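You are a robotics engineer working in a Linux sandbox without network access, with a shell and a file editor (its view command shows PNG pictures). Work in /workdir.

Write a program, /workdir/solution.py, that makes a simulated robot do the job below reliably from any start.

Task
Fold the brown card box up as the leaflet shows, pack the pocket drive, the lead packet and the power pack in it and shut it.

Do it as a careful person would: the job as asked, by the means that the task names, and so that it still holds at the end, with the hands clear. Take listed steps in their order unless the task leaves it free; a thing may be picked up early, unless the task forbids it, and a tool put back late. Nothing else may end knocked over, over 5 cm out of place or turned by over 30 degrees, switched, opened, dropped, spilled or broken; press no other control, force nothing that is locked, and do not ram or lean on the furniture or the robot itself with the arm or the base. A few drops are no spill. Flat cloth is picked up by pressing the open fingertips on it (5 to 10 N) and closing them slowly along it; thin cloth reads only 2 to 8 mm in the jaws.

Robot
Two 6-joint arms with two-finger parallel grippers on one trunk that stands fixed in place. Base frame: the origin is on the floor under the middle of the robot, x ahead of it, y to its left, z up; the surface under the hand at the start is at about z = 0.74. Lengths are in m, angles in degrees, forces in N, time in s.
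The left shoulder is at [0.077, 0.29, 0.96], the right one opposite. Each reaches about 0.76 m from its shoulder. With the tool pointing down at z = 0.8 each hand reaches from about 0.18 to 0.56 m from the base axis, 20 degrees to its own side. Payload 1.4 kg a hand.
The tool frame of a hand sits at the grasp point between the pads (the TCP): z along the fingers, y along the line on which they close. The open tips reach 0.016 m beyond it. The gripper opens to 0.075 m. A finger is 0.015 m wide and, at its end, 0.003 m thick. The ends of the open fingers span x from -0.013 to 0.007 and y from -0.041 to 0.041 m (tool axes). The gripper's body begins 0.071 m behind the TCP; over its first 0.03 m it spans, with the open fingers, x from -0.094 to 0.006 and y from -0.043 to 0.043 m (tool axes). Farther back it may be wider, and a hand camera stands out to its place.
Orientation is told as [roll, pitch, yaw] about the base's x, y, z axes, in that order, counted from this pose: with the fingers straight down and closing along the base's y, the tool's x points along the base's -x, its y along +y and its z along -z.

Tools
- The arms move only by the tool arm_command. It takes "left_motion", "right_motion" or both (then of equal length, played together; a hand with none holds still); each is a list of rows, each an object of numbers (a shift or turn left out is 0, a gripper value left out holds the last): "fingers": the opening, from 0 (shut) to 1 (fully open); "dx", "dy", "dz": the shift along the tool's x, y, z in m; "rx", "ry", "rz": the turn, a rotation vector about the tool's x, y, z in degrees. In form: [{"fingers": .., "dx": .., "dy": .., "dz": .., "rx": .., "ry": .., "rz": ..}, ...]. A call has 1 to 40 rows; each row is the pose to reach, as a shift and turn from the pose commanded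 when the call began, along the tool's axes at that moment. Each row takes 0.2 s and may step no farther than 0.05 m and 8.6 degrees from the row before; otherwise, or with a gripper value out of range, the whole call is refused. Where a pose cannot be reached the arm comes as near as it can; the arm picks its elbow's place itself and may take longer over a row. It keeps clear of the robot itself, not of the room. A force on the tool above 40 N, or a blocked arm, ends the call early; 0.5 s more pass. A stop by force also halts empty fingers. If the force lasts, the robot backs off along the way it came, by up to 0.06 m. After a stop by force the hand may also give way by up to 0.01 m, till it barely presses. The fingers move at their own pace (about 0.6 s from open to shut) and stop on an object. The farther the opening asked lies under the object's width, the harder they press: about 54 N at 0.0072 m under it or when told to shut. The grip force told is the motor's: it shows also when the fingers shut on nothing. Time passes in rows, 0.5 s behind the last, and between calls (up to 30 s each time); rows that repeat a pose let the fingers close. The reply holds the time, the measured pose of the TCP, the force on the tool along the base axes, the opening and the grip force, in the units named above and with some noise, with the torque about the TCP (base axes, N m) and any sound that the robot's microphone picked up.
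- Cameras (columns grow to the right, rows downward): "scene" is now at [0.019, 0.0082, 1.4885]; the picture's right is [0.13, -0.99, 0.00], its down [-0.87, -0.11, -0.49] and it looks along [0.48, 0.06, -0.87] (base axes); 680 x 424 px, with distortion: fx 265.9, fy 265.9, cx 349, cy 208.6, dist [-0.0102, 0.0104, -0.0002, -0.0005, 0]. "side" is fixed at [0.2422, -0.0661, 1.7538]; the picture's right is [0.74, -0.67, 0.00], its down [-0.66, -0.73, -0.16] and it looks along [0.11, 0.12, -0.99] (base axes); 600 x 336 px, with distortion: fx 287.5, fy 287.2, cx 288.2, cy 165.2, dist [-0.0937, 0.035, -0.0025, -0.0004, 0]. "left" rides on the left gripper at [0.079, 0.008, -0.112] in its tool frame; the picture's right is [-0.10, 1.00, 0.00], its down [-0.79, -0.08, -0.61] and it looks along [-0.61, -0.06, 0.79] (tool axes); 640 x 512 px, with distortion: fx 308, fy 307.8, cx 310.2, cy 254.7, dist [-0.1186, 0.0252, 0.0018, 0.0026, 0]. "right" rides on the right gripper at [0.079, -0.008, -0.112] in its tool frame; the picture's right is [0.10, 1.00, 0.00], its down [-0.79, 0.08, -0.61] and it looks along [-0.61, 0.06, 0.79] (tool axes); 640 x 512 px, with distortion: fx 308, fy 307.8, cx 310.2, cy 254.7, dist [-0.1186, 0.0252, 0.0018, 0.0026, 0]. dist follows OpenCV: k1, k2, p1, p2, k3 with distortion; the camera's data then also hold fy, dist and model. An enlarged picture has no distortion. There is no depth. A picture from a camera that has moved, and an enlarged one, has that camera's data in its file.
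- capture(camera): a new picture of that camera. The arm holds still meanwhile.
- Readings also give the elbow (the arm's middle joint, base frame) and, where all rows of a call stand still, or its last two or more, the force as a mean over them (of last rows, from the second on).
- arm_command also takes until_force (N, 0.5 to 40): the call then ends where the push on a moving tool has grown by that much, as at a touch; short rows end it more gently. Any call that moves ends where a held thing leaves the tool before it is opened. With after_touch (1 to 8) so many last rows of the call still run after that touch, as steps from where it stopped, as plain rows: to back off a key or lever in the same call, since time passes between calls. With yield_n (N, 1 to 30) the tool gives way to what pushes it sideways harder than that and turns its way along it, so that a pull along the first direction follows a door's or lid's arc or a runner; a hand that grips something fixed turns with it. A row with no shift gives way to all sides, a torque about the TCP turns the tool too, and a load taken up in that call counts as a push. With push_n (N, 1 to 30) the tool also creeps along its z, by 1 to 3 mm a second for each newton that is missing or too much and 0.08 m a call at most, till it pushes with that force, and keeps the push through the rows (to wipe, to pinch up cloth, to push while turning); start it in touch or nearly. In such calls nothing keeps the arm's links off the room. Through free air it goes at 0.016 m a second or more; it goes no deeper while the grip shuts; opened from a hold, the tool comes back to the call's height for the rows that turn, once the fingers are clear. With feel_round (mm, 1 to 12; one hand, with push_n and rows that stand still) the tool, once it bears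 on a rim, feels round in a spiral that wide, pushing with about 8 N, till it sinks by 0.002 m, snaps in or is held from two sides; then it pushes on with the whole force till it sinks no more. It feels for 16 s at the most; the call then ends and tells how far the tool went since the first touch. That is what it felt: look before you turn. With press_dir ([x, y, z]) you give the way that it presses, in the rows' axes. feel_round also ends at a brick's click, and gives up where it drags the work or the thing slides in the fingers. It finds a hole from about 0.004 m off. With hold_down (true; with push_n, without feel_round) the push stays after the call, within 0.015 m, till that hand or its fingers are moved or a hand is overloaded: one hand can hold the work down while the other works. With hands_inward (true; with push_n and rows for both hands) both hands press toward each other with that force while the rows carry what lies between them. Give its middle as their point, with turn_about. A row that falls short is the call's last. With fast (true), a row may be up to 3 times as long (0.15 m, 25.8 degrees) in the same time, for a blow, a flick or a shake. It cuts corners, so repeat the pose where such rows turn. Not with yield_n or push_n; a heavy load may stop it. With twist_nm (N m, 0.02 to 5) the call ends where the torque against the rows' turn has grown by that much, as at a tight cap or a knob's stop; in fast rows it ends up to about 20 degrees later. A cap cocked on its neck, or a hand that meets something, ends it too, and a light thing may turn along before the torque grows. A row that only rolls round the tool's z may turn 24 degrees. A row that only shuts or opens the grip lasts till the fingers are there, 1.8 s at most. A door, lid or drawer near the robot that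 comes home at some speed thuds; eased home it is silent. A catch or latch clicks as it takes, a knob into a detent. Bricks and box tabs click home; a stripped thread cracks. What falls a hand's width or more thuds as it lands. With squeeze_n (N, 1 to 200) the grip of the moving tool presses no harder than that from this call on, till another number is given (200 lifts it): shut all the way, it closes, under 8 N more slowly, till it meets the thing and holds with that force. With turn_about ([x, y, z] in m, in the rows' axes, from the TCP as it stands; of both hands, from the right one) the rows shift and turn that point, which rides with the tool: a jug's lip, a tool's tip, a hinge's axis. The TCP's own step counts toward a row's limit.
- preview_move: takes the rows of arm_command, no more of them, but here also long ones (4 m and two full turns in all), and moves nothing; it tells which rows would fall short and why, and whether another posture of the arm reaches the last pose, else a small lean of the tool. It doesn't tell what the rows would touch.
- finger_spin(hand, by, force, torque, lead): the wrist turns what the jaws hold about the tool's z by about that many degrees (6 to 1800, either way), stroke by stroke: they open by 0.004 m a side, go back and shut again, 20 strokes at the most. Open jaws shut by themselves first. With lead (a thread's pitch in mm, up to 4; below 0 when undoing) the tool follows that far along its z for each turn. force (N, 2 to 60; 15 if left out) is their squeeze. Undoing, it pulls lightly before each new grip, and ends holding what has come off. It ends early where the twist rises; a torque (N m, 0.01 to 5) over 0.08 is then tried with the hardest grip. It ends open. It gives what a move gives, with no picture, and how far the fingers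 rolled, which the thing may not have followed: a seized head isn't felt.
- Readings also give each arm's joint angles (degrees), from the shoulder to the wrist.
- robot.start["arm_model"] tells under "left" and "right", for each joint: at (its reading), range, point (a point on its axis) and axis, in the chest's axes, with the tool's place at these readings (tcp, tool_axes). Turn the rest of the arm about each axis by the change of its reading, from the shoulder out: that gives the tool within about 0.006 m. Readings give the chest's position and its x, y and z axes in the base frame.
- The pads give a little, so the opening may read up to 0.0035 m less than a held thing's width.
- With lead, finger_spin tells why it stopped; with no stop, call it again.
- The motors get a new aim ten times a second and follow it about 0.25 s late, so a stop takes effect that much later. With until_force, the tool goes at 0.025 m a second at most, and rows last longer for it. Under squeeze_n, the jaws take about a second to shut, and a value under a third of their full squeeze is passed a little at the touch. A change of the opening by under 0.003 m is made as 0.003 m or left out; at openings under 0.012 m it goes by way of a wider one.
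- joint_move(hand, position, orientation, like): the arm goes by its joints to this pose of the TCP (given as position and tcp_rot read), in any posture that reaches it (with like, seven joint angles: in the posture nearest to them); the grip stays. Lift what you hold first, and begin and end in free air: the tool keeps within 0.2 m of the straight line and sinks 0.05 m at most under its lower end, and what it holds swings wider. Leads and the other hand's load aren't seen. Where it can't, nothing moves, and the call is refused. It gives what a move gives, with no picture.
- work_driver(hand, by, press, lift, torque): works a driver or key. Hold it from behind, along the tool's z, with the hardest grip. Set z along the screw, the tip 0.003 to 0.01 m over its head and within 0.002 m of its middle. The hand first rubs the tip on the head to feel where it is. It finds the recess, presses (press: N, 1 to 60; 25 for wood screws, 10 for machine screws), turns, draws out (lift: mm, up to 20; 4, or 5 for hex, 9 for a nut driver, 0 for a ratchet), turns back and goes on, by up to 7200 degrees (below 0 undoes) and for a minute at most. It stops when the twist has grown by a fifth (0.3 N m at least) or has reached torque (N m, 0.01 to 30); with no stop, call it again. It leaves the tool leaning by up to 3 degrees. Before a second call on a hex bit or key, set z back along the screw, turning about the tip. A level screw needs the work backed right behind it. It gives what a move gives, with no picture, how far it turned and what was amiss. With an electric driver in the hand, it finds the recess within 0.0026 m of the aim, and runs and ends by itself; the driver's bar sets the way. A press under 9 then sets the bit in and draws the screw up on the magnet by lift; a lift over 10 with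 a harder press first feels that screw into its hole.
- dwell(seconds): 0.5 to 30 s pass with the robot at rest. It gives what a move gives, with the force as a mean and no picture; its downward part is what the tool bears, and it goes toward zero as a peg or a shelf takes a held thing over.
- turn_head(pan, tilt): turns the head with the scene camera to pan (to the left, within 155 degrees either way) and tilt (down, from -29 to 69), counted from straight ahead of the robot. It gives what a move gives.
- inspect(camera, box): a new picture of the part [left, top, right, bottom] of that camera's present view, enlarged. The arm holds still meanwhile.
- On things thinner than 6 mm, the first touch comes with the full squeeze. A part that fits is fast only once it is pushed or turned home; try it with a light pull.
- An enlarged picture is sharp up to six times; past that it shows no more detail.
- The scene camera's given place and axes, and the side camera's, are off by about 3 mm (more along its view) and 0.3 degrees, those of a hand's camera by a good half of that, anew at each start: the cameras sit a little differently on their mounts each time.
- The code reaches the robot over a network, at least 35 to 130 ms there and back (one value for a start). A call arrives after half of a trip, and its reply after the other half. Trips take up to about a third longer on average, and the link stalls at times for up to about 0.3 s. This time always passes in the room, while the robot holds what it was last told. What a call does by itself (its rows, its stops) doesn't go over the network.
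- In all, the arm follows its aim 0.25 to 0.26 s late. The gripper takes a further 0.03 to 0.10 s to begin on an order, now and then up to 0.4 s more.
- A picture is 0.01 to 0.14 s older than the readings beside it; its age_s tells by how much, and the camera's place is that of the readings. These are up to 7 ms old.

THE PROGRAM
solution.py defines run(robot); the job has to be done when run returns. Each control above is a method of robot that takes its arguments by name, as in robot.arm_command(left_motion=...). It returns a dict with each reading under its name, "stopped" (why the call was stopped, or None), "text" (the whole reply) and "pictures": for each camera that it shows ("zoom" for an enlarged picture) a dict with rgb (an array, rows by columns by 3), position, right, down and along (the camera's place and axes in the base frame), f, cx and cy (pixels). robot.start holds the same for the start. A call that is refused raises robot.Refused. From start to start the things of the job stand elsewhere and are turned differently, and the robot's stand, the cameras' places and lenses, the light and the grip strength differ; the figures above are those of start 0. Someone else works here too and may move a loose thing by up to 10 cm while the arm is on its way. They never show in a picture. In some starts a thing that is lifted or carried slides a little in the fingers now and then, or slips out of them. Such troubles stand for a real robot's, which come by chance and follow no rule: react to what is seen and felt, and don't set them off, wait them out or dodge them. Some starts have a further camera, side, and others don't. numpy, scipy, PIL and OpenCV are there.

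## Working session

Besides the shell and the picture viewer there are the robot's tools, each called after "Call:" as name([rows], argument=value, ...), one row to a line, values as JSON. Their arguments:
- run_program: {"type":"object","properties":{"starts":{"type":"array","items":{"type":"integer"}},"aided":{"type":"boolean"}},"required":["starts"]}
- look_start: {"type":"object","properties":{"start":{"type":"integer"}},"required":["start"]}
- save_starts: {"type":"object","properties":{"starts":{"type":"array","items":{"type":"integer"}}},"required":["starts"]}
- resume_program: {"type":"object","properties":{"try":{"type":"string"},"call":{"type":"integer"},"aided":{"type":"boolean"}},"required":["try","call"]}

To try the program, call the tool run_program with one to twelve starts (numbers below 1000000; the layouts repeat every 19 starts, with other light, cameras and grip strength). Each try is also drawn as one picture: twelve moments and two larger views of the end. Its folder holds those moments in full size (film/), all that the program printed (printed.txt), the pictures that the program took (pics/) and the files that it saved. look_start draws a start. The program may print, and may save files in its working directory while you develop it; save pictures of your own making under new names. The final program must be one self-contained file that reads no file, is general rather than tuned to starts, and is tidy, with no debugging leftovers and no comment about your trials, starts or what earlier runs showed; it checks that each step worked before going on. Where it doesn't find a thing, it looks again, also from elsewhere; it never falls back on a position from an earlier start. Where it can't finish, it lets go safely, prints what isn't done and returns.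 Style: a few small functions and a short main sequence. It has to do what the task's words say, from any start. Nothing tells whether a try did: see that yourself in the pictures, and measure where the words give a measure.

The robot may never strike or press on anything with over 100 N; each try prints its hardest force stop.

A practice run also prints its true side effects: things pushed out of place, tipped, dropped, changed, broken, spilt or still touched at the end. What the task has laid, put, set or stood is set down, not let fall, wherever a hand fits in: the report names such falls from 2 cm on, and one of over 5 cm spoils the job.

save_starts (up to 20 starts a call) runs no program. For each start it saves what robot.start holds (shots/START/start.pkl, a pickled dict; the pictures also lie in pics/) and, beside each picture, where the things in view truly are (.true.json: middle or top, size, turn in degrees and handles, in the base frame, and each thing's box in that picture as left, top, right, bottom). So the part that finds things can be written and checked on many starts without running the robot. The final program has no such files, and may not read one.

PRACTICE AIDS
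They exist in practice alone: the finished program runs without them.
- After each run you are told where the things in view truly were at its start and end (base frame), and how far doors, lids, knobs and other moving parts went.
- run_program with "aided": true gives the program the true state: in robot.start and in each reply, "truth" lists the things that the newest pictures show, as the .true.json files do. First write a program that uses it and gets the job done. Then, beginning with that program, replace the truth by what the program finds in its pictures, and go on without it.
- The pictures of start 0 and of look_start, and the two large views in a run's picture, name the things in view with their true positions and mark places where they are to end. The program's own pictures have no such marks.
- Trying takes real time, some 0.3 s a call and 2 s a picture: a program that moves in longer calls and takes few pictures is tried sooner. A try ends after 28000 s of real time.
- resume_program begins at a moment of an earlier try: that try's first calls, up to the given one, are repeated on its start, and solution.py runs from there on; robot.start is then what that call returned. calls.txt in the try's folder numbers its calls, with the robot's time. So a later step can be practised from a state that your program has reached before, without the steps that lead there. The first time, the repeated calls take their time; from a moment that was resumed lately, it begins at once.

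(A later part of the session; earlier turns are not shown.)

```bash
cd /workdir; sed -n 380,700p dev/src/50_skills.py
```

```text
    swing = SIGN[hand] * angle * wall.endswith('side') + np.sign(PANELS[panel][1][1]) * angle * (wall == 'back wall')
    path, hold = plan_pinch(rig, hand, panel, spots, states, held, -swing, SKEWS, touch)
    line_up(rig, hand, path[0], 0.025, hold)
    take_hold(rig, hand, path, 18)
    forces = directions(path[1:-1]) * force * np.linspace(0.4, 1, len(states))[:, None]
    follow(rig, hand, path[2:-1], forces[1:], PINCH)
    rig.wait(3)
    half = len(states) // 2 + 1
    rig.add(hand, path[-2:half - 1:-1], 0.012)
    lift_off(rig, OTHER[hand], hold)
    rig.align()
    rig.add(hand, path[half:0:-1], 0.012)
    let_go(rig, hand, path[1])
    park(rig, hand, OTHER[hand])


# Stages of the roll: the three front creases' angles, the push backward and upward, and how far from
# its crease the inner wall is pushed (mm; 0 is at its edge, less is the opening while the near finger pushes).
ROLL = np.array([(6, 33, 2, 0, 0, 0), (20, 42, 6, 2, 1, 0), (42, 54, 8, 3, 0.5, 0), (58, 62, 9, 3.5, -1.5, 0),
                 (74, 68, 10, 3, -3, 0), (88, 72, 10, 2, -5, 29), (90, 78, 16, 1, -6, 30), (90, 80, 32, 0, -6, 31),
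                 (90, 82, 48, 0, -4, 34), (90, 84, 60, 0, -2, 42)])


def roll_stages(box):
    """The stages of the roll; a wall that is curled already is first stood up by the near finger."""
    wall, top, inner = (box[crease] for crease in FRONT)
    if top + inner < 75:
        return ROLL
    standing_up = [(angle, top, inner, 3 + angle / 20, 0, -70) for angle in np.linspace(wall, 90, 3)]
    return np.r_[standing_up, [(90, top, inner, 7, 0, -44), (90, top + 10, inner, 4, -4, 30)],
                 ROLL[ROLL[:, 1:3].sum(1) > min(top + inner + 15, 140)]]


def plan_roll(rig, hand, stages):
    """The path on which the far finger rolls the inner wall over while the near one backs the front wall."""
    states = [{**rig.box, **dict(zip(FRONT, angles))} for angles in stages[:, :3]]
    sides, tilts, leans = np.array(list(itertools.product((1, -1), (25, 15), range(-10, 21, 5)))).T
    steps, openings, y = [], [], 0.028 * SIGN[hand]
    for state, angle, lever in zip(states, stages[:, :3].sum(1), stages[:, 5] / 1000):
        frames, share = panel_frames(state), 1.4 if lever < 0 else np.interp(angle, (90, 170, 190, 234), (0.5, 1, 1, 0))
        rotations = rig.place[:3, :3] @ turn(X, -SIGN[hand] * leans) @ turn(Y, -tilts * share) @ turn(Z, -90 * sides) @ DOWN
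        ahead = rotations[:, :, 1] * sides[:, None]
        if lever < 0:
            tips = pose(rotations, carry(frames['front wall'], (-0.109, y, 0)) - lever * ahead, TIP)
            openings.append(np.full(len(tips), -lever))
        else:
            tips = (pose(rotations, carry(frames['inner wall'], (-0.1238 - lever, y, -0.001)), TIP) if lever
                    else under_edge('inner wall', frames['inner wall'], rotations, (-0.1645, y), -X, 0.015)[0])
            wall = carry(frames['front wall'], (-0.1165, 0, 0))
            behind = (carry(tips, TIP) - wall) @ rig.place[:3, 0] + np.interp(angle, (160, 180), (0.008, 0))
            openings.append(np.maximum(behind / (ahead @ rig.place[:3, 0]) * (angle > 135), 0.013))
        steps.append(shifted(tips, -ahead * openings[-1][:, None] / 2))
    outside = shifted(steps[0], -0.014 * rig.place[:3, 0])
    home = set_on(pose(rotations, carry(rig.place, (-0.07, y, 0)), TIP), TABLE + 0.006)
    paths = np.stack([raised(outside, 0.04), outside, *steps[1:], home, raised(home)], 1)
    best, _ = choose_with_hold(rig, hand, paths, 2 * np.abs(leans - 10) + (25 - tilts) * (3 if stages[0, 5] else 1), 0.03, states[:1] + states + states[-1:] * 2,
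                               (*FRONT, 'floor', 'left front ear', 'right front ear'), None, load=5)
    openings = np.array(openings)[:, best]
    return paths[best], openings, finger_point(openings, sides[best])


def plan_seat(rig, hand, x, spots, others=None):
    """A pose in which the shut fingertips lie lengthwise on the box's top, at this x and toward the hand's side."""
    spots, yaws, leans, tilts = np.array(list(itertools.product(spots, range(0, 360, 90), range(0, 51, 10), range(-20, 21, 10)))).T
    rotations = rig.place[:3, :3] @ turn(X, -SIGN[hand] * leans) @ turn(Y, tilts) @ turn(Z, yaws) @ DOWN
    tools = set_on(pose(rotations, carry(rig.place, x * X + np.outer(spots, SIGN[hand] * Y)), TIP), TABLE + 0.0455)
    taste = 0.8 * leans + np.abs(tilts) + 100 * spots + 10 * (yaws % 180 > 0)
    best, _ = choose_with_hold(rig, hand, np.stack([raised(tools, 0.03), tools, tools], 1), taste, 0, [{**rig.box, **TRAY}] * 3,
                               (*FRONT, f'{hand} front ear', f'{hand} side', 'lid', 'flap'), None, others, 30)
    return tools[best]


def plan_upright(rig, hand, which, box, others):
    """The path on which a hand pinches a side's back ear and presses that side upright by it."""
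    side, ear = f'{which} side', f'{which} back ear'
    states = bending({**box, ear: 90}, side, 93, 12)
    return plan_pinch(rig, hand, ear, [ear_spot(ear)], states, None, SIGN[which] * (box[side] - 93), SKEWS,
                      others=others, load=18)[0]


def press_upright(rig, hand, path, force=18):
    travel(rig, hand, path[0], 0.025)
    take_hold(rig, hand, path, 25)
    rig.add(hand, path[2:-1], 0.008, force=np.outer(np.linspace(3, 7, len(path) - 3), -Z), point=PINCH)
    rig.add(hand, shifted(path[-2], -force * FLEX * Z), 0.005, force=-force * Z, point=PINCH)
    rig.play()


def bear_down(rig, hand, tool, *forces):
    for force in forces:
        rig.add(hand, tool, 0.004, force=-force * Z)
    rig.stay(hand, 2)


def seat_tabs(rig, hand, grip, seat):
    """Press on the rolled wall while the hand round it drags it down with an ever lighter squeeze, until it clicks."""
    presser, clicks = OTHER[hand], rig.clicks
    travel(rig, presser, raised(seat, 0.03), 0)
    rig.add(presser, raised(seat, 0.005), 0.012)
    for force in 26, 30, 33:
        rig.stay(hand, 6, 0)
        rig.align()
        bear_down(rig, presser, seat, 0, 8, 15, force)
        bear_down(rig, hand, grip, 0, 8, 16)
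        rig.play()
        for squeeze in 25, 15, 10, 6:
            rig.stay(hand, 4, 0)
            rig.play(squeeze_n=squeeze)
            TRACE('push', squeeze)
        rig.stay(hand, 3, 0.016)
        rig.add(hand, grip, 0.006)
        rig.play(squeeze_n=50)
        TRACE('rolled', rig.reading[f'{hand}_width'] * 1e3, rig.clicks)
        bear_down(rig, presser, seat, 15)
        if rig.clicks > clicks:
            break
    return rig.clicks > clicks


def roll_over(rig, hand):
    """Roll the front wall over the ears while the other hand keeps its side upright, and seat its tabs."""
    holder, stages = OTHER[hand], roll_stages(rig.box)
    path, openings, points = plan_roll(rig, hand, stages)
    hold = plan_upright(rig, holder, holder, rig.box, swept(rig, hand, path, 0.03))
    seat = plan_seat(rig, holder, -0.067, (0.04, 0.055, 0.07, 0.085), swept(rig, hand, path[-2:], 0.02))
    press_upright(rig, holder, hold)
    TRACE('push', 'held')
    travel(rig, hand, path[0], openings[0])
    rig.add(hand, path[1], 0.012)
    follow(rig, hand, path[2:-2], stages[1:, 3:5] @ rig.place[:3, (0, 2)].T, points[1:], openings[1:], 1)
    rig.add(hand, path[-2], 0.005, 0.012)
    for rise in 0, 0.001, 0.003, 0.005, 0.005:
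        rig.add(hand, raised(path[-2], rise))
        rig.stay(hand, 7, 0)
        rig.play(squeeze_n=50)
        TRACE('rolled', rig.reading[f'{hand}_width'] * 1e3, rig.clicks)
        if rig.reading[f'{hand}_width'] < 0.012:
            break
    else:
        raise Setback('something is caught in the front wall')
    rig.set_box({**rig.box, **TRAY})
    let_go(rig, holder, hold[-2])
    felt = rig.place[:3, 0] * (carry(inv(rig.place) @ rig.tool(hand), TIP)[0] + 0.0705) * 0.7
    seat = shifted(seat, felt)
    seated = seat_tabs(rig, hand, raised(path[-2], 0.003), seat)
    rig.stay(hand, 3, 0.025 if seated else 0.06)
    rig.add(hand, path[-1], 0.015)
    lift_off(rig, holder, seat)
    park(rig, hand, holder)


def press_home(rig, hand, x, force):
    """Press straight down on the box's top."""
    top = plan_seat(rig, hand, x, (0, 0.02, 0.04))
    travel(rig, hand, raised(top, 0.03), 0)
    rig.add(hand, raised(top, 0.005), 0.008)
    bear_down(rig, hand, top, *np.linspace(0, force, 5), force)
    rig.play()
    TRACE('push', 'top')
    bear_down(rig, hand, top, force / 2, 0)
    rig.add(hand, [raised(top, 0.01), raised(top)], 0.02)
    park(rig, hand)


# Stages of shutting: the angles of back wall, lid and flap, the push backward and upward, the hand's lean
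# backward, how far from the lid's edge the far finger pushes and the opening (mm).
SHUT = np.array([(0, 0, 0, 0, 0, 25, 18, 70), (65, 7, 0, -1.2, 0.6, 20, 22, 70), (80, 9, 0, -1.5, 0, 15, 28, 70),
                 (90, 12, 0, -2, -0.5, 12, 34, 70), (90, 28, 0, -2, -1, 10, 38, 74), (90, 44, 0, -1.7, -1.7, 8, 40, 74),
                 (90, 58, 0, -1.5, -2, 0, 42, 74), (90, 70, 0, -1.3, -2.2, -14, 42, 74), (90, 70, 90, 2, -2, -15, 42, 52),
                 (90, 70, 110, 1.5, -2, -16, 42, 41), (90, 75, 108, 1, -2.5, -18, 42, 42), (90, 79, 104, 1, -3, -17, 42, 43),
                 (90, 80, 95, 0, -5, -2, 42, 48), (90, 81, 95, 0, -5, 0, 42, 74), (90, 89, 90, 0, -7, 0, 40, 74)])


def plan_shut(rig, hand):
    """The path on which the far finger swings the lid down and the near one tucks the flap in."""
    states = through(rig.box, ('back wall', 'lid', 'flap'), *SHUT[1:, :3])
    sides, across, leans = np.array(list(itertools.product((1, -1), (0, 0.02, 0.04), range(-10, 41, 10)))).T
    steps = []
    for state, (*_, tilt, depth, opening) in zip(states, SHUT):
        rotations = rig.place[:3, :3] @ turn(Y, tilt) @ turn(X, -SIGN[hand] * leans) @ turn(Z, -90 * sides) @ DOWN
        slant = np.radians(max(90 - tilt - state['back wall'] - state['lid'], 0))
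        tips = np.array([0.2537, 0, 0]) - depth / 1000 * np.array([np.cos(slant), 0, np.sin(slant)]) + np.outer(across, SIGN[hand] * Y)
        steps.append(pose(rotations, carry(panel_frames(state)['lid'], tips), finger_point(opening / 1000, sides)))
    outside = shifted(steps[0], 0.015 * rig.place[:3, 0])
    paths = np.stack([raised(outside), outside, *steps[1:], raised(steps[-1])], 1)
    best, hold = choose_with_hold(rig, hand, paths, 0.4 * np.abs(leans) + 500 * across, 0.074, states[:1] + states + states[-1:],
                                  ('lid', 'flap', *FRONT, 'left front ear', 'right front ear'),
                                  ('wall top', [(-0.119, -SIGN[hand] * y) for y in (0.086, 0.075, 0.05)]))
    return paths[best], hold, finger_point(SHUT[:, 7] / 1000, sides[best])


def shut(rig, hand):
    path, hold, points = plan_shut(rig, hand)
    line_up(rig, hand, path[0], 0.07, hold, 25)
    rig.add(hand, path[1], 0.015)
    rig.play(squeeze_n=40)
    TRACE('push', 'held')
    follow(rig, hand, path[2:-1], SHUT[1:, 3:5] @ rig.place[:3, (0, 2)].T, points[1:], SHUT[1:, 7] / 1000, 1)
    rig.add(hand, path[-2], 0.005)
    rig.add(hand, path[-1], 0.012)
    lift_off(rig, OTHER[hand], hold)
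    park(rig, hand, OTHER[hand])


# ---------------------------------------------------------------- handling the things

def plan_carry(rig, name, goals, into_box):
    """The hand, the grip's width and the tool poses to take a thing up and set it down at one of the goals."""
    (frame, half), lift = rig.things[name], 0.056 if into_box else 0.015
    paths, taste, widths = [], [], []
    beside_wall = carry(rig.place, np.clip(carry(inv(rig.place), frame[:3, 3]), (-0.12, -0.17, 0), (0, 0.17, 0)))
    for yaw, pitch in itertools.product(range(0, 360, 90), range(-50, 51, 5)):
        width = 2 * half[0 if yaw % 180 else 1]
        if width < MAX_OPENING - 0.012:
            grasp = set_on(frame @ pose(turn(Z, yaw) @ turn(Y, pitch) @ DOWN, point=(0, 0, 0.008)), TABLE + 0.006)
            for (rank, goal), half_turn in itertools.product(enumerate(goals), (0, 180)):
                drop = goal @ pose(turn(Z, half_turn), Z * half[2]) @ inv(frame) @ grasp
                entry = shifted(drop, (beside_wall - goal[:3, 3]) * into_box)
                paths.append([raised(grasp), grasp, *raised(np.array([grasp, entry, drop]), lift), drop, raised(drop)])
                swing = np.degrees(np.linalg.norm(mismatch(drop, grasp)[3:]))
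                taste.append(0.8 * abs(pitch) + 0.1 * swing + 3 * rank + 1000 * (width - 2 * half[1]))
                widths.append(width)
    paths, plans = np.array(paths), []
    for hand, width in itertools.product(HANDS, set(widths)):
        choices = ranked(rig, hand, paths, np.where(np.array(widths) == width, taste, np.inf), width + 0.005,
                         touch=(name, 'left side', 'right side'))
        plans += [(cost, hand, width, paths[best]) for best, cost in itertools.islice(choices, 1)]
    if not plans:
        raise Setback(f'no hand has a clear way to the {name}')
    cost, *plan = min(plans, key=lambda plan: plan[0])
    rig.effort = max(rig.effort, cost)
    TRACE('plan', rig, plan[0], name, cost, plan[2][3:], None)
    return plan


def look_down(rig, hand, name, expected, sureness):
    """See a thing from close above; return the motion that takes it from where it was expected, if it is there."""
    frame, score = spot_thing(rig, take_view(rig, hand, square(expected, 0.09, 0.03)), name, expected, 0.02, 16)
    TRACE('thing', rig, name, hand, score, frame, expected)
    if score > sureness * THINGS[name][1] and np.linalg.norm(frame[:3, 3] - expected[:3, 3]) < 0.015:
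        return frame @ inv(expected)
    return None


def lower(rig, hand, tool):
    """Go down to a pose in stages, and no farther than to anything in the way."""
    for height in 0.028, 0.018, 0.008, 0:
        if rig.tool(hand)[2, 3] > tool[2, 3] + height + 0.004 or not height:
            rig.add(hand, raised(tool, height), 0.012)
            rig.play()
            if height and rig.tool(hand)[2, 3] > tool[2, 3] + height + 0.004:
                raise Setback(f'something is under the {hand} hand')


def holds(rig, hand, width):
    return abs(rig.reading[f'{hand}_width'] - width) < 0.006


def take_up(rig, hand, name, width, path):
    """Grip a thing at the start of a path, which is corrected by what the hand sees on the way."""
    travel(rig, hand, path[0], min(width + 0.025, MAX_OPENING))
    for height in ABOVE, 0.03:
        rig.add(hand, raised(path[1], height), 0.015)
        rig.play()
        change = look_down(rig, hand, name, footing(rig, name), 0.5)
        if change is None:
            raise Setback(f'the {name} has moved')
        path[:3] = change @ path[:3]
        note_thing(rig, name, change @ footing(rig, name))
    lower(rig, hand, path[1])
    rig.stay(hand, 5, 0)
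    rig.play(squeeze_n=12)
    TRACE('grip', name, width * 1e3, rig.reading[f'{hand}_width'] * 1e3)


def carry_over(rig, hand, name, width, path, into_box):
    """Carry a gripped thing down to its goal, allowing for its slide in the fingers and the box's on the mat."""
    in_hand, place = inv(path[1]) @ footing(rig, name), rig.place
    for tools in path[2], path[3:5]:
        if holds(rig, hand, width):
            rig.add(hand, tools, 0.02)
            rig.play()
    if not holds(rig, hand, width):
        raise Setback(f'the {name} is not in the fingers')
    goal, tool = path[5] @ in_hand, path[5]
    if into_box:
        slide = look_down(rig, hand, name, path[4] @ in_hand, 1)
        in_hand = in_hand if slide is None else inv(path[4]) @ slide @ path[4] @ in_hand
        observe(rig)
        if np.linalg.norm(mismatch(rig.place, place) * (1, 1, 1, 0, 0, 0.1)) > 0.025:
            raise Setback('the box has moved')
        goal = rig.place @ inv(place) @ goal
        tool = goal @ inv(in_hand)
        rig.add(hand, raised(tool, path[4][2, 3] - tool[2, 3]), 0.012)
    lower(rig, hand, tool)
    note_thing(rig, name, goal)
    return tool


def set_down(rig, hand, tool, width):
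    rig.add(hand, tool, 0.012)
    rig.stay(hand, 1)
    rig.stay(hand, 4, width + 0.006)
    rig.add(hand, raised(tool), 0.02)
    park(rig, hand)


def move_thing(rig, name, goals, into_box=False):
    """Take a thing up and set it down at a goal; if it can't get there, put it back."""
    hand, width, path = plan_carry(rig, name, goals, into_box)
    take_up(rig, hand, name, width, path)
    try:
        tool = carry_over(rig, hand, name, width, path, into_box)
    except Setback:
        if holds(rig, hand, width):
            now = rig.tool(hand)
            rig.add(hand, [raised(now, path[2][2, 3] - now[2, 3]), path[3], path[2]], 0.015)
            set_down(rig, hand, path[1], width)
        raise
    set_down(rig, hand, tool, width)
```

```bash
cd /workdir; cat dev/src/60_main.py; cat dev/aid.py dev/mock.py dev/build.sh
```

```text
# ---------------------------------------------------------------- the single folds

HANDLE = 'left back ear'


def ear_edges(ear):
    x, s = np.sign(PANELS[ear][3][0])
    tip = np.abs(PANELS[ear][3][:, 0]).max()
    return [((x * tip, s * 0.111), (x, 0)), ((x * tip, s * 0.117), (x, 0)), ((x * (tip - 0.008), s * 0.132), (x * 0.46, s * 0.89))]


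def pry_ear(rig, ear, angle):
    pry(rig, 'left', ear, (0.111, 0.1328), (0.46, 0.89), angle)


def fold_ear(rig, ear, angle):
    hand = ear.split()[0]
    side = f'{hand} side'
    states = bending(rig.box, ear, angle, 20)
    states[2:] = [{**state, side: min(state[side], 80)} for state in states[2:]]
    fold(rig, hand, ear, ear_edges(ear), states, 2 if rig.box[side] < 15 else 1.5)


def crease_side(rig, side, angle):
    tip_floor(rig, 'left', HANDLE, [ear_spot(HANDLE)], (side, [(x, -0.113) for x in (0, -0.025, 0.025)]), angle, 1.8)


def fold_side(rig, side, angle):
    edges = [((x, -0.1394), (0, -1)) for x in (0, -0.03, 0.03)]
    fold(rig, 'right', side, edges, bending(rig.box, side, angle, 20), 5.5)


def crease_front(rig, wall, angle):
    tip_floor(rig, 'left', HANDLE, [ear_spot(HANDLE)], (wall, [(-0.087, -y) for y in (0, 0.025, 0.05)]), angle, 2.5)


def crease_top(rig, _, angle):
    states = [rig.box] + [{**rig.box, **dict(zip(FRONT, (0, top, 12)))} for top in np.linspace(25, angle, 4)]
    fold(rig, 'right', 'inner wall', [((-0.1675, -y), (-1, 0)) for y in (0.06, 0.045)], states, 5,
         held=('front wall', [(-0.087, y) for y in (0, 0.025, 0.04)]), touch=FRONT, sprung=True)


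def roll_front(rig, *_):
    roll_over(rig, 'right')
    observe(rig, outcomes_of('inner wall'))
    if latched(rig.box):
        press_home(rig, 'right', -0.067, 38)


def crease_back(rig, wall, angle):
    tip_floor(rig, 'right', 'right side', [(x, -0.127) for x in (-0.035, -0.015)],
              (wall, [(0.093, y) for y in (0, 0.02, -0.02, 0.04)]), angle, 4, ('right front ear',))


def fold_on_lid(rig, panel, angle):
    s = np.sign(PANELS[panel][1][1])
    edges = ([((0.2894, y), (1, 0)) for y in (0, 0.05, -0.05)] if panel == 'flap'
             else [((x, 0.1266 * s), (0, s)) for x in (0.19, 0.22)])
    states = [rig.box] + bending({**rig.box, 'back wall': 0, 'lid': 0, panel: max(rig.box[panel], 55)}, panel, angle, 20)
    spots = [(0.17, 0), (0.15, 0.04), (0.15, -0.04)] if panel == 'flap' else [(0.185, 0), (0.185, -0.04 * s), (0.15, 0), (0.22, 0)]
    fold(rig, 'right' if s < 0 else 'left', panel, edges, states, 9, held=('lid', spots), sprung=True)


def raise_back(rig, wall, angle):
    states = through(rig.box, (wall, 'lid'), *[(a, a / 9) for a in np.linspace(30, angle, 5)])
    fold(rig, 'left', 'lid', [((0.2537, y), (1, 0)) for y in (0, 0.04, -0.04)], states, 2, 2, touch=('flap',))


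def shut_lid(rig, *_):
    shut(rig, 'left')
    observe(rig, outcomes_of('lid'))
    if rig.box['lid'] > 80:
        press_home(rig, 'right', -0.045, 6)


# ---------------------------------------------------------------- room on the mat

def work_place(rig, wish):
    """The pose for the box nearest to a wish (x, y, yaw) that keeps it on the mat and off the leaflet."""
    near, far, right, left = rig.mat
    x, y, yaw = wish
    corners = card_corners({**rig.box, 'floor': flat_pose(0, 0, yaw)})
    x = min(max(x, near + (0.06 if latched(rig.box) else 0.12)), far - corners[..., 0].max() - 0.013)
    return flat_pose(x, y + (0.4 if latched(rig.box) else 0.9) * (right + left) / 2, yaw)


def gap(block, blocks):
    """The least distance on the table between a thing's outline and some blocks."""
    frame, half = block
    points = carry(frame, list(itertools.product(*(np.linspace(-h, h, 5) for h in half[:2]), [0])))
    return min(block_distance(points, other).min() for other in blocks)


def spots_aside(rig, name):
    """Free spots at the mat's edge for a thing that is in the way: near on the left, far on the right."""
    near, far, right, left = rig.mat
    (frame, half), work = rig.things[name], work_place(rig, FOR_FRONT)[0, 3]
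    others = [block for other, block in rig.things.items() if other != name]
    on_left = frame[1, 3] > (right + left) / 2
    behind = any((other[1, 3] > (right + left) / 2) == on_left and other[0, 3] < frame[0, 3] for other, _ in others)
    x = (max(work - 0.09, near + 0.04, 0.28) if on_left else min(work + 0.065, far - 0.195)) + 0.12 * behind
    shifts = 0, 0.01, -0.01, 0.02, -0.02, -0.04, (frame[0, 3] - x) / 2
    spots = [flat_pose(x + shift, left - 0.003 if on_left else right + 0.003, 0) for shift in shifts]
    corners = carry(inv(spots[0]), block_corners([(frame, half)])[0])
    if (np.abs(corners[:, :2]) < half[:2] + (0.043, 0.02)).all() and not any(gap((frame, half), [other]) < 0.012 for other in others):
        return []
    return [spot for spot in spots if gap((spot, half), others + list(panel_blocks(rig.box).values())) > 0.012]


def make_room(rig):
    """Set the things at the mat's edges, out of the card's way."""
    for name in sorted(THINGS, key=lambda name: -rig.things[name][0][0, 3]) * 5:
        spots = spots_aside(rig, name)
        if spots and not attempt(rig, move_thing, name, spots):
            find_things(rig, *THINGS)


def fits(rig, place):
    """Whether the box can slide to this place and stay on the mat, clear of the things and the leaflet."""
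    near, far, right, left = rig.mat
    loose = [block for name, block in rig.things.items() if name not in rig.packed]
    for way, margin in [(place, 0.025)] + [(way, 0.005) for way in way_to(rig.place, place)[1:-1]]:
        blocks = panel_blocks({**rig.box, 'floor': way}).values()
        corners = block_corners(blocks).reshape(-1, 3)
        if (corners[:, 0].max() > far - margin / 3 or corners[:, 1].min() < right - 0.02 or corners[:, 1].max() > left + 0.02
                or any(gap((shifted(frame, -Z * half[2]), half), blocks) < margin for frame, half in loose)):
            return False
    return place[0, 3] > near + (0.055 if latched(rig.box) else 0.1)


def places_near(rig, wish):
    """Yield free places for the box and their distance from the wish in strides: its own if near, then the nearest."""
    stride, ideal = np.array([0.025, 0.03, 13]), work_place(rig, wish)
    ideal, now = (np.r_[place[:2, 3], yaw_of(place)] for place in (ideal, rig.place))
    if np.linalg.norm((now - ideal) / stride) < 2.1 and card_corners(rig.box)[..., 0].max() < rig.mat[1] + 0.002:
        yield rig.place, np.linalg.norm((now - ideal) / stride)
    for steps in sorted(itertools.product(range(-3, 4), range(-4, 5), range(-4, 5)), key=np.linalg.norm):
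        place = flat_pose(*(ideal + stride * steps))
        if fits(rig, place):
            yield place, np.linalg.norm(steps)


def handles(box):
    """The hands, panels and spots by which the box can be slid."""
    if latched(box):
        return [(hand, f'{side} side', [(x, 0.127 * SIGN[side]) for x in (0.03, 0, -0.03)]) for hand in HANDS for side in HANDS]
    return [(hand, HANDLE, [ear_spot(HANDLE)]) for hand in HANDS]


def bring_box(rig, wish, action, *arguments):
    """Slide the box to a place near the wish at which the hands can do an action."""
    least, slide = np.inf, None
    for rank, (place, distance) in enumerate(itertools.islice(places_near(rig, wish), 70)):
        if least < 50 + 4 * rank:
            break
        effort = Rehearsal(rig, place).effort_of(action, *arguments) + 4 * distance
        if place is rig.place:
            least = effort - 15
        elif effort < least:
            drag, handle = min((Rehearsal(rig, rig.place).effort_of(slide_box, *handle, place), handle) for handle in handles(rig.box))
            if effort + 0.2 * drag < least:
                least, slide = effort + 0.2 * drag, (*handle, place)
    if slide:
        TRACE('bring', rank, slide[3][:2, 3] * 1e3, yaw_of(slide[3]))
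        slide_box(rig, *slide)
        observe(rig)


# ---------------------------------------------------------------- the job

# Where the box's floor best lies for each part of the job: x, y and yaw.
FOR_SIDES, FOR_FRONT = (0.385, 0, 4), (0.385, -0.02, 53)
FOR_WINGS, FOR_FLAP, FOR_LID = (0.28, -0.06, 20), (0.3, -0.09, 53), (0.385, -0.03, 48)

# Each step's crease, the angle that it has to keep, the box's place, the action and how far that bends it.
TRAY_STEPS = [(HANDLE, 9, None, pry_ear, 65), (HANDLE, 75, None, fold_ear, 160),
              ('right side', 12, FOR_SIDES, crease_side, 52), ('right side', 75, FOR_SIDES, fold_side, 148),
              ('right back ear', 72, FOR_SIDES, fold_ear, 145), ('right front ear', 66, FOR_SIDES, fold_ear, 128),
              ('left side', 40, FOR_SIDES, raise_side, 92), ('left front ear', 84, FOR_SIDES, fold_ear, 155),
              ('front wall', 10, FOR_FRONT, crease_front, 48), ('wall top', 20, FOR_FRONT, crease_top, 70),
              ('inner wall', 85, FOR_FRONT, roll_front, 90)]
LID_STEPS = [('back wall', 10, FOR_WINGS, crease_back, 52),
             ('left wing', 85, FOR_WINGS, fold_on_lid, 153), ('right wing', 84, FOR_WINGS, fold_on_lid, 157),
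             ('flap', 55, FOR_FLAP, fold_on_lid, 124), ('back wall', 28, FOR_LID, raise_back, 90)]
SHUT_STEPS = [('lid', 85, FOR_LID, shut_lid, 90)]

# Where each thing lies in the box.
SLOTS = {'lead packet': (0.008, 0.056), 'pocket drive': (0.008, -0.05), 'power pack': (0.005, 0.006)}


def attempt(rig, action, *arguments):
    """Do an action; if it goes wrong, take the hands clear and say so."""
    try:
        action(rig, *arguments)
        return True
    except (Setback, rig.robot.Refused) as trouble:
        print('Setback:', trouble)
        back_off(rig)
        return False


def outcomes_of(crease):
    """The ways in which the box may have changed after a step at this crease."""
    if crease == 'inner wall':
        return [{}, TRAY, *({'left side': 52, 'right side': 83, 'right front ear': 77, **dict(zip(FRONT, angles))}
                            for angles in itertools.product((25, 37, 49), (36, 48), (10, 25, 40, 55)))]
    if crease == 'lid':
        return [{}, {'back wall': 89, 'lid': 91, 'flap': 88},
                *({'back wall': wall, 'lid': lid} for wall in (40, 50, 60, 88) for lid in range(0, 81, 8))]
    return [{crease: angle} for angle in range(0, 103, 3)]


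def take_step(rig, wish, action, *arguments):
    if wish:
        bring_box(rig, wish, action, *arguments)
    action(rig, *arguments)


def work_through(rig, steps):
    """Take each step until its crease keeps its angle, and go back to any that comes undone."""
    tries, passed = [0] * len(steps), 0
    while True:
        open_steps = [k for k, (crease, least, *_) in enumerate(steps) if rig.box[crease] < least * (0.6 if k < passed else 1)]
        if not open_steps:
            return
        k = open_steps[0]
        crease, _, wish, action, angle = steps[k]
        if tries[k] == 4:
            raise Setback(f'the {crease} does not stay folded')
        TRACE('step', rig, crease, action.__name__, tries[k])
        attempt(rig, take_step, wish, action, crease, angle + 5 * tries[k])
        observe(rig, outcomes_of(crease))
        tries[k], passed = tries[k] + 1, max(passed, k)


def lay_in(rig, name):
    move_thing(rig, name, [rig.place @ flat_pose(*SLOTS[name], 0, CARD)], into_box=True)


def inside(rig, name):
    corners = carry(inv(rig.place), block_corners([rig.things[name]])[0])
    return corners[:, 0].min() > -0.054 and (np.abs(corners[:, :2]) < (0.072, 0.089)).all()


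def pack(rig, name):
    """Lay a thing in the box and see that it is there."""
    for _ in range(5):
        find_things(rig, name)
        if inside(rig, name):
            return rig.packed.add(name)
        TRACE('step', rig, name, 'pack', _)
        attempt(rig, take_step, FOR_LID, lay_in, name)
        observe(rig)
    raise Setback(f'the {name} is not in the box')


def learn_hands(rig):
    """Calibrate both hands on the blank, which has to stay where it is meanwhile."""
    place = rig.place
    for hand in HANDS:
        calibrate(rig, hand)
    observe(rig)
    if np.linalg.norm(mismatch(rig.place, place) * (1, 1, 1, 0, 0, 0.2)) > 0.004:
        raise Setback('the box has moved')


def prepare(rig):
    for hand in HANDS:
        rig.jump(hand, rig.arms[hand].joints_for(rest_pose(hand)))
    for _ in range(3):
        find_table(rig)
        find_things(rig, *THINGS)
        if attempt(rig, learn_hands):
            return
    raise Setback('the hands cannot be calibrated')


def do_job(rig):
    prepare(rig)
    make_room(rig)
    work_through(rig, TRAY_STEPS)
    work_through(rig, LID_STEPS)
    for name in SLOTS:
        pack(rig, name)
    work_through(rig, SHUT_STEPS)


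def not_done(rig):
    """What is left of the job, in words."""
    box = rig.box or flat_box(np.eye(4))
    unfolded = dict.fromkeys(crease for crease, least, *_ in TRAY_STEPS + LID_STEPS if box[crease] < least)
    return ([f'fold the {crease}' for crease in unfolded] + [f'pack the {name}' for name in SLOTS if name not in rig.packed]
            + ['shut the lid'])


def run(robot):
    rig = Rig(robot)
    if attempt(rig, do_job):
        print('The box is folded, packed and shut.')
    else:
        print('Not done:', ', '.join(not_done(rig)))
"""practice only: truth and printing"""
import pickle, sys, time
import sol
from sol import *
np.set_printoptions(precision=1,suppress=True,linewidth=200)
ITEMS={'pocket drive':(0.098,0.054,0.017),'lead packet':(0.1,0.042,0.022),'power pack':(0.06,0.042,0.026)}
SH=lambda n:''.join(w[0] for w in n.split()) if ' ' in n else n
def truth(r):
    B=None;ang={};things={};z=None
    for t in r.get('truth') or []:
        n=t['name'].replace('brown card box ','').replace('lid wing','wing').replace('lid flap','flap')
        if n=='brown card box': B=flat_pose(*t['centre'][:2],t['yaw']+90); z=(t['centre'][2],t['tilt'])
        elif 'now' in t: ang[n]=t['now']
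        elif n in ITEMS: things[n]=(pose(turn(Z,t['yaw']),t['centre']),np.array(ITEMS[n])/2)
    return B,ang,things,z
def fmt(x):
    if isinstance(x,(float,np.floating)): return f'{x:.2f}' if abs(x)<2 else f'{x:.1f}'
    return str(x)
VERBOSE=False; ROUTE=0.8
def describe(rig,tool):
    L=inv(rig.place)@tool; f=lambda v:','.join(str(int(round(x))) for x in v)
    return f'up {f(-L[:2,2]*100)} cam {f(L[:2,0]*100)} tip {f(carry(L,TIP)*1e3)}'
def trace(*a):
    if a[0]=='observe':
        rig=a[1]; B,ang,_,z=truth(rig.reading); t=f'{rig.n} SEEN {a[2]:.2f} '+angles_text(rig.box)+f' at {rig.place[:2,3]*1e3} {yaw_of(rig.place):.1f}'
        bad={k:v for k,v in ang.items() if abs(v-rig.box[k])>3}
        if bad: t+=' TRUE '+' '.join(f'{SH(k)}={v:.0f}' for k,v in bad.items())
        print(t); save(rig)
    elif a[0]=='plan' and isinstance(a[1],Rehearsal): pass
    elif a[0]=='step': print(f'{getattr(a[1],"n",0)} STEP',*a[2:],f't={a[1].reading.get("t",0):.0f}'); hasattr(a[1],'n') and save(a[1])
    elif a[0]=='thing':
        _,_,th,_=truth(a[1].reading); t=f'  thing {a[2]} {a[3]} {a[4]:.2f} {a[5][:2,3]*1e3} {yaw_of(a[5]):.0f}'
        if len(a)>6: t=f'  look {SH(a[2])} {a[4]:.2f} {(inv(a[6])@a[5])[:2,3]*1e3} {yaw_of(inv(a[6])@a[5]):.0f}'
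        print(t)
    elif a[0]=='plan': print(f'  plan {a[2][0]} {SH(a[3])} {a[4]:.0f}',describe(a[1],a[5][2]),'|',a[6] is not None and describe(a[1],a[6]))
    elif a[0]=='route':
        if a[2]>ROUTE: print('  ROUTE',a[1],f'{a[2]:.2f}')
    elif a[0]=='push':
        if VERBOSE: print('   push',*map(fmt,a[1:]))
    else: print(*map(fmt,a))
def angles_text(ang): return ' '.join(f'{SH(k)}={v:.0f}' for k,v in sorted(ang.items()) if k!='floor' and abs(v)>2.5)
def say(rig,tag,r=None):
    B,ang,_,z=truth(r or rig.reading); t=f'{rig.n} {tag}: TRUE '+angles_text(ang)
    if B is not None and rig.box:
        D=inv(rig.place)@B; t+=f' box {D[:2,3]*1e3} {yaw_of(D):.0f}'+(f' {z}' if z[1] or z[0]>0.7425 else '')
    print(t)
def save(rig):
    pickle.dump({k:v for k,v in rig.__dict__.items() if k not in('robot','reading') and not callable(v)},open(f'state_{rig.n}.pkl','wb'))
def begin(robot,state=None,keep=False):
    if state:
        rig=Rig.__new__(Rig); rig.packed=set(); rig.adrift=set(); rig.effort=0; rig.__dict__.update(pickle.load(open(state,'rb'))); rig.robot=robot; rig.reading=robot.start if 'left_position' in robot.start else robot.dwell(seconds=0.5); rig.n+='left_position' not in robot.start
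    else:
        rig=Rig(robot); rig.n=0
    def note(r):
        Rig.note(rig,r); rig.n+=1
        for l in r['text'].split('\n'):
            if any(w in l for w in('sound','click','thud','heard')): print('   ',rig.n,l[:200])
        return r
    rig.note=note; sol.TRACE=trace
    if True:
        plain=sol.take_view
        def kept(rig,camera,points):
            v=plain(rig,camera,points); rig.n+=1
            if not keep: return v
            balls=np.concatenate([rig.arms[h].balls(rig.tool(h),rig.reading[h+'_width'])[1] for h in HANDS])
            lens=dict(v.lens); lens['rgb']=cv2.imencode('.png',lens['rgb'])[1]
            pickle.dump(dict(name=camera,lens=lens,camera=v.camera,balls=balls,box=rig.box and dict(rig.box),things=dict(rig.things),truth=rig.reading.get('truth')),open(f'view_{rig.n:04d}.pkl','wb'))
            return v
        sol.take_view=kept
    return rig
def load_view(path):
    d=pickle.load(open(path,'rb')); d['lens']['rgb']=cv2.imdecode(d['lens']['rgb'],1)
    return View(d['lens'],d['camera'],d['balls']),d
def overlay(view,box,blocks=(),scale=1):
    im=view.lens['rgb'][:,:,::-1].copy(); im[np.isnan(view.colour[...,0]),0]=160
    im=cv2.resize(im,None,fx=scale,fy=scale,interpolation=cv2.INTER_CUBIC)
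    shown,_,px,nn=visible_edges(view,panel_frames(box),blocks)
    good=np.nan_to_num(edge_strength(view,px,nn,2)).max(1)>0.35
    for p,g in zip(px[shown],good[shown]): cv2.circle(im,tuple(((p+.5)*scale).astype(int).tolist()),1,(0,255,255) if g else (0,0,255),-1)
    for c in block_corners(blocks): cv2.polylines(im,[cv2.convexHull((view.pixels(c)*scale).astype(np.int32))],True,(255,0,255),1)
    return im
def shot(rig,tag,cams=('scene',),centre=(-0.06,0,0.03),half=0.12):
    """zoomed pictures of the box, saved as shot_N_tag_cam.png"""
    P=square(rig.place@pose(place=centre),half,0.02)
    for cam in cams:
        if cam=='side' and 'side' not in rig.lenses: continue
        frame=rig.head if cam=='scene' else given_camera(rig.lenses['side']) if cam=='side' else rig.arms[cam].camera(rig.joints(cam))
        lens=rig.lenses[cam]; px=project(lens,frame,P); size=np.array(lens['rgb'].shape[1::-1])
        h=size*min((np.ptp(px,axis=0)/size).max()*0.5,0.5); m=np.clip((px.min(0)+px.max(0))/2,h,size-h)
        r=rig.robot.inspect(camera=cam,box=np.r_[m-h,m+h].astype(int).tolist()); rig.n+=1
        cv2.imwrite(f'shot_{rig.n:03d}_{tag}_{cam}.png',r['pictures']['zoom']['rgb'][:,:,::-1])
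    say(rig,tag,r)
def filming(rig,cams=('scene',),**k):
    """a picture after each push"""
    def tr(*a):
        trace(*a)
        if a[0] in('push','rolled'): shot(rig,f'{a[0]}',cams,**k)
    sol.TRACE=tr

def peaks(rig,**k):
    """a picture at the end of each dwell"""
    plain=rig.wait
    def wait(s): plain(s); shot(rig,'peak',('scene',),**k)
    rig.wait=wait
mid=lambda x,y,yaw: flat_pose(x,y,yaw)@pose(place=(-0.107,0,0))
def wall(rig,tag,hand='right'):
    r=rig.robot.inspect(camera='scene',box=[280,120,520,270]); rig.n+=1
    cv2.imwrite(f'shot_{rig.n:03d}_{tag}.png',r['pictures']['zoom']['rgb'][:,:,::-1])
    B,a,_,z=truth(r); L=inv(rig.place)@rig.tool(hand); D=inv(rig.place)@B if B is not None else np.eye(4)
    print(rig.n,tag,' '.join(f'{SH(k)}={a.get(k,np.nan):.1f}' for k in FRONT),f"w={rig.reading[hand+'_width']*1e3:.1f} g={rig.reading[hand+'_gripper_force']}",'tip',carry(L,TIP)*1e3,'up',-L[:2,2]*57.3,'box',D[:2,3]*1e3,z and z[1],'clicks',rig.clicks)
import os,contextlib
def here(): return int(os.getcwd().split('start')[-1].split('/')[0].split('_')[0])
def logged(f):
    def run(robot):
        with open('log.txt','w',buffering=1) as out, contextlib.redirect_stdout(out): f(robot)
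    return run
"""offline planning checks"""
import sys; sys.path.insert(0,'/workdir/dev')
from aid import *
import json
def layout(s):
    st=pickle.load(open(f'/workdir/shots/{s}/start.pkl','rb')); t=json.load(open(f'/workdir/shots/{s}/pics/000_scene.true.json')); t=t if isinstance(t,list) else t['things']
    rig=Rig(type('R',(),{'start':st})); place,_,rig.things,_=truth({'truth':t}); rig.box=flat_box(place)
    C=card_corners(rig.box); fence_mat(rig,C[...,0].min(),max(C[...,0].max()+0.01,0.64),place[1,3]-0.255,place[1,3]+0.255)
    return rig
def attempt(f,*a,**k):
    try: return f'{f(*a,**k)[0]:4.0f}'
    except Setback: return '   -'
def blame(rig,hand,path,opening,states,touch=()):
    """worst obstacle at each step of a path"""
    slack,balls=rig.arms[hand].balls(path,opening); out=[]
    margin=np.r_[np.clip(0.002-(hand_balls(0)[:,2]-TIP[2])*0.16,0,0.02),[0.025]*6]
    for k in range(len(path)):
        blocks={**rig.fixtures,**rig.things,**panel_blocks(states[min(k,len(states)-1)])}; w=(-9,)
        for n,b in blocks.items():
            d=1-(block_distance(balls[k,:,:3],b)-balls[k,:,3])/margin
            if n in touch: d[:FINGER_BALLS]=0
            elif n=='table' or n in PANELS and abs(b[0][2,3]-TABLE)<CARD: d[:FINGER_BALLS]-=0.003/margin[:FINGER_BALLS]
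            if d.max()>w[0]: w=(d.max(),SH(str(n)),d.argmax()-FINGER_BALLS)
        out.append(f'{w[0]:.1f}:{w[1]}#{w[2]}' if w[0]>0 else '.')
    return f'slack {slack.min():.0f} '+' '.join(out)
class Fake:
    """a robot that goes exactly where it is told; counts time"""
    class Refused(Exception): pass
    def __init__(s,start):
        s.start=start; s.t=0; s.T={h:pose(Rotation.from_euler('xyz',start[f'{h}_tcp_rot'],degrees=True).as_matrix()@DOWN,start[f'{h}_position']) for h in HANDS}; s.w={h:.075 for h in HANDS}; s.log=[]
    def reply(s):
        r={'text':'','stopped':None,'t':s.t}
        for h in HANDS: r[f'{h}_position']=s.T[h][:3,3]; r[f'{h}_tcp_rot']=Rotation.from_matrix(s.T[h][:3,:3]@DOWN).as_euler('xyz',degrees=True); r[f'{h}_width']=s.w[h]; r[f'{h}_contact_force']=[0,0,0]
        return r
    def dwell(s,seconds): s.t+=seconds+.6; return s.reply()
    def joint_move(s,hand,position,orientation,**k):
        s.T[hand]=pose(Rotation.from_euler('xyz',orientation,degrees=True).as_matrix()@DOWN,position); s.t+=1; return s.reply()
    def arm_command(s,**k):
        ns=set()
        for h in HANDS:
            rows=k.get(f'{h}_motion')
            if rows is None: continue
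            ns.add(len(rows)); P=np.eye(4)
            for r in rows:
                Q=twist([r['dx'],r['dy'],r['dz'],*np.radians([r['rx'],r['ry'],r['rz']])]); m=mismatch(Q,P); P=Q
                assert np.linalg.norm(m[:3])<=.05 and np.degrees(np.linalg.norm(m[3:]))<=8.6 and 0<=r['fingers']<=1,m
            s.T[h]=s.T[h]@P; s.w[h]=rows[-1]['fingers']*.075
        assert len(ns)==1 and 0<min(ns)<=40,ns
        s.t+=.2*min(ns)+.6; return s.reply()
def faked(s):
    rig=layout(s); rig.robot=Fake(rig.robot.start)
    for h in HANDS: rig.jump(h,rig.arms[h].joints_for(rest_pose(h)))
    return rig
def canon(cx,cy,yaw=0,**ang):
    rig=faked(0); rig.box={**flat_box(flat_pose(cx,cy,yaw)),**ang}; fence_mat(rig,cx-0.17,max(cx+0.3,0.64),cy-0.255,cy+0.255)
    for n,(u,v) in {'pocket drive':(-0.02,-0.25),'lead packet':(0.12,-0.25),'power pack':(0.05,0.25)}.items():
        rig.things[n]=flat_pose(cx+u,cy+v,0,TABLE+rig.things[n][1][2]),rig.things[n][1]
    rig.robot.t=0; sol.TRACE=trace
    return rig
def go(f,rig,*a,**k):
    t=rig.robot.t; t0=time.time()
    try: f(rig,*a,**k); print(f'      sim {rig.robot.t-t:.0f}s cpu {time.time()-t0:.1f}')
    except Setback as e: print('  SETBACK',e)
EARS={f'{h} {e} ear':90 for h in HANDS for e in('front','back')}
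def cost(f,rig,*a,**k):
    """planning only"""
    class Done(Exception): pass
    def tr(*x):
        if x[0]=='plan': raise Done(x[4],x)
    sol.TRACE=tr
    try: f(rig,*a,**k); return '  ok'
    except Done as e: return f'{e.args[0]:4.0f}'
    except Setback: return '   -'
def posed(cx,cy,yaw,far=0.65,**ang):
    rig=canon(cx,cy,yaw,**ang); rig.things={}; rig.fixtures['leaflet']=between((max(far,card_corners(rig.box)[...,0].max()+.01),-1,0),(2,1,1.2)); del rig.fixtures['poster']; return rig
def restored(path,s=0):
    """a faked robot in a saved state"""
    rig=faked(s%19); robot=rig.robot; d=pickle.load(open(path,'rb'))
    for k in ('arms','box','mat','things','fixtures','head','packed'): setattr(rig,k,d[k])
    for h in HANDS: rig.jump(h,rig.arms[h].joints_for(rest_pose(h)))
    sol.TRACE=trace; sol.observe=lambda *a:1; robot.t=0
    return rig

#!/bin/sh
cd /workdir/dev; cat src/*.py > sol.py; python3 -c "import sol"
```

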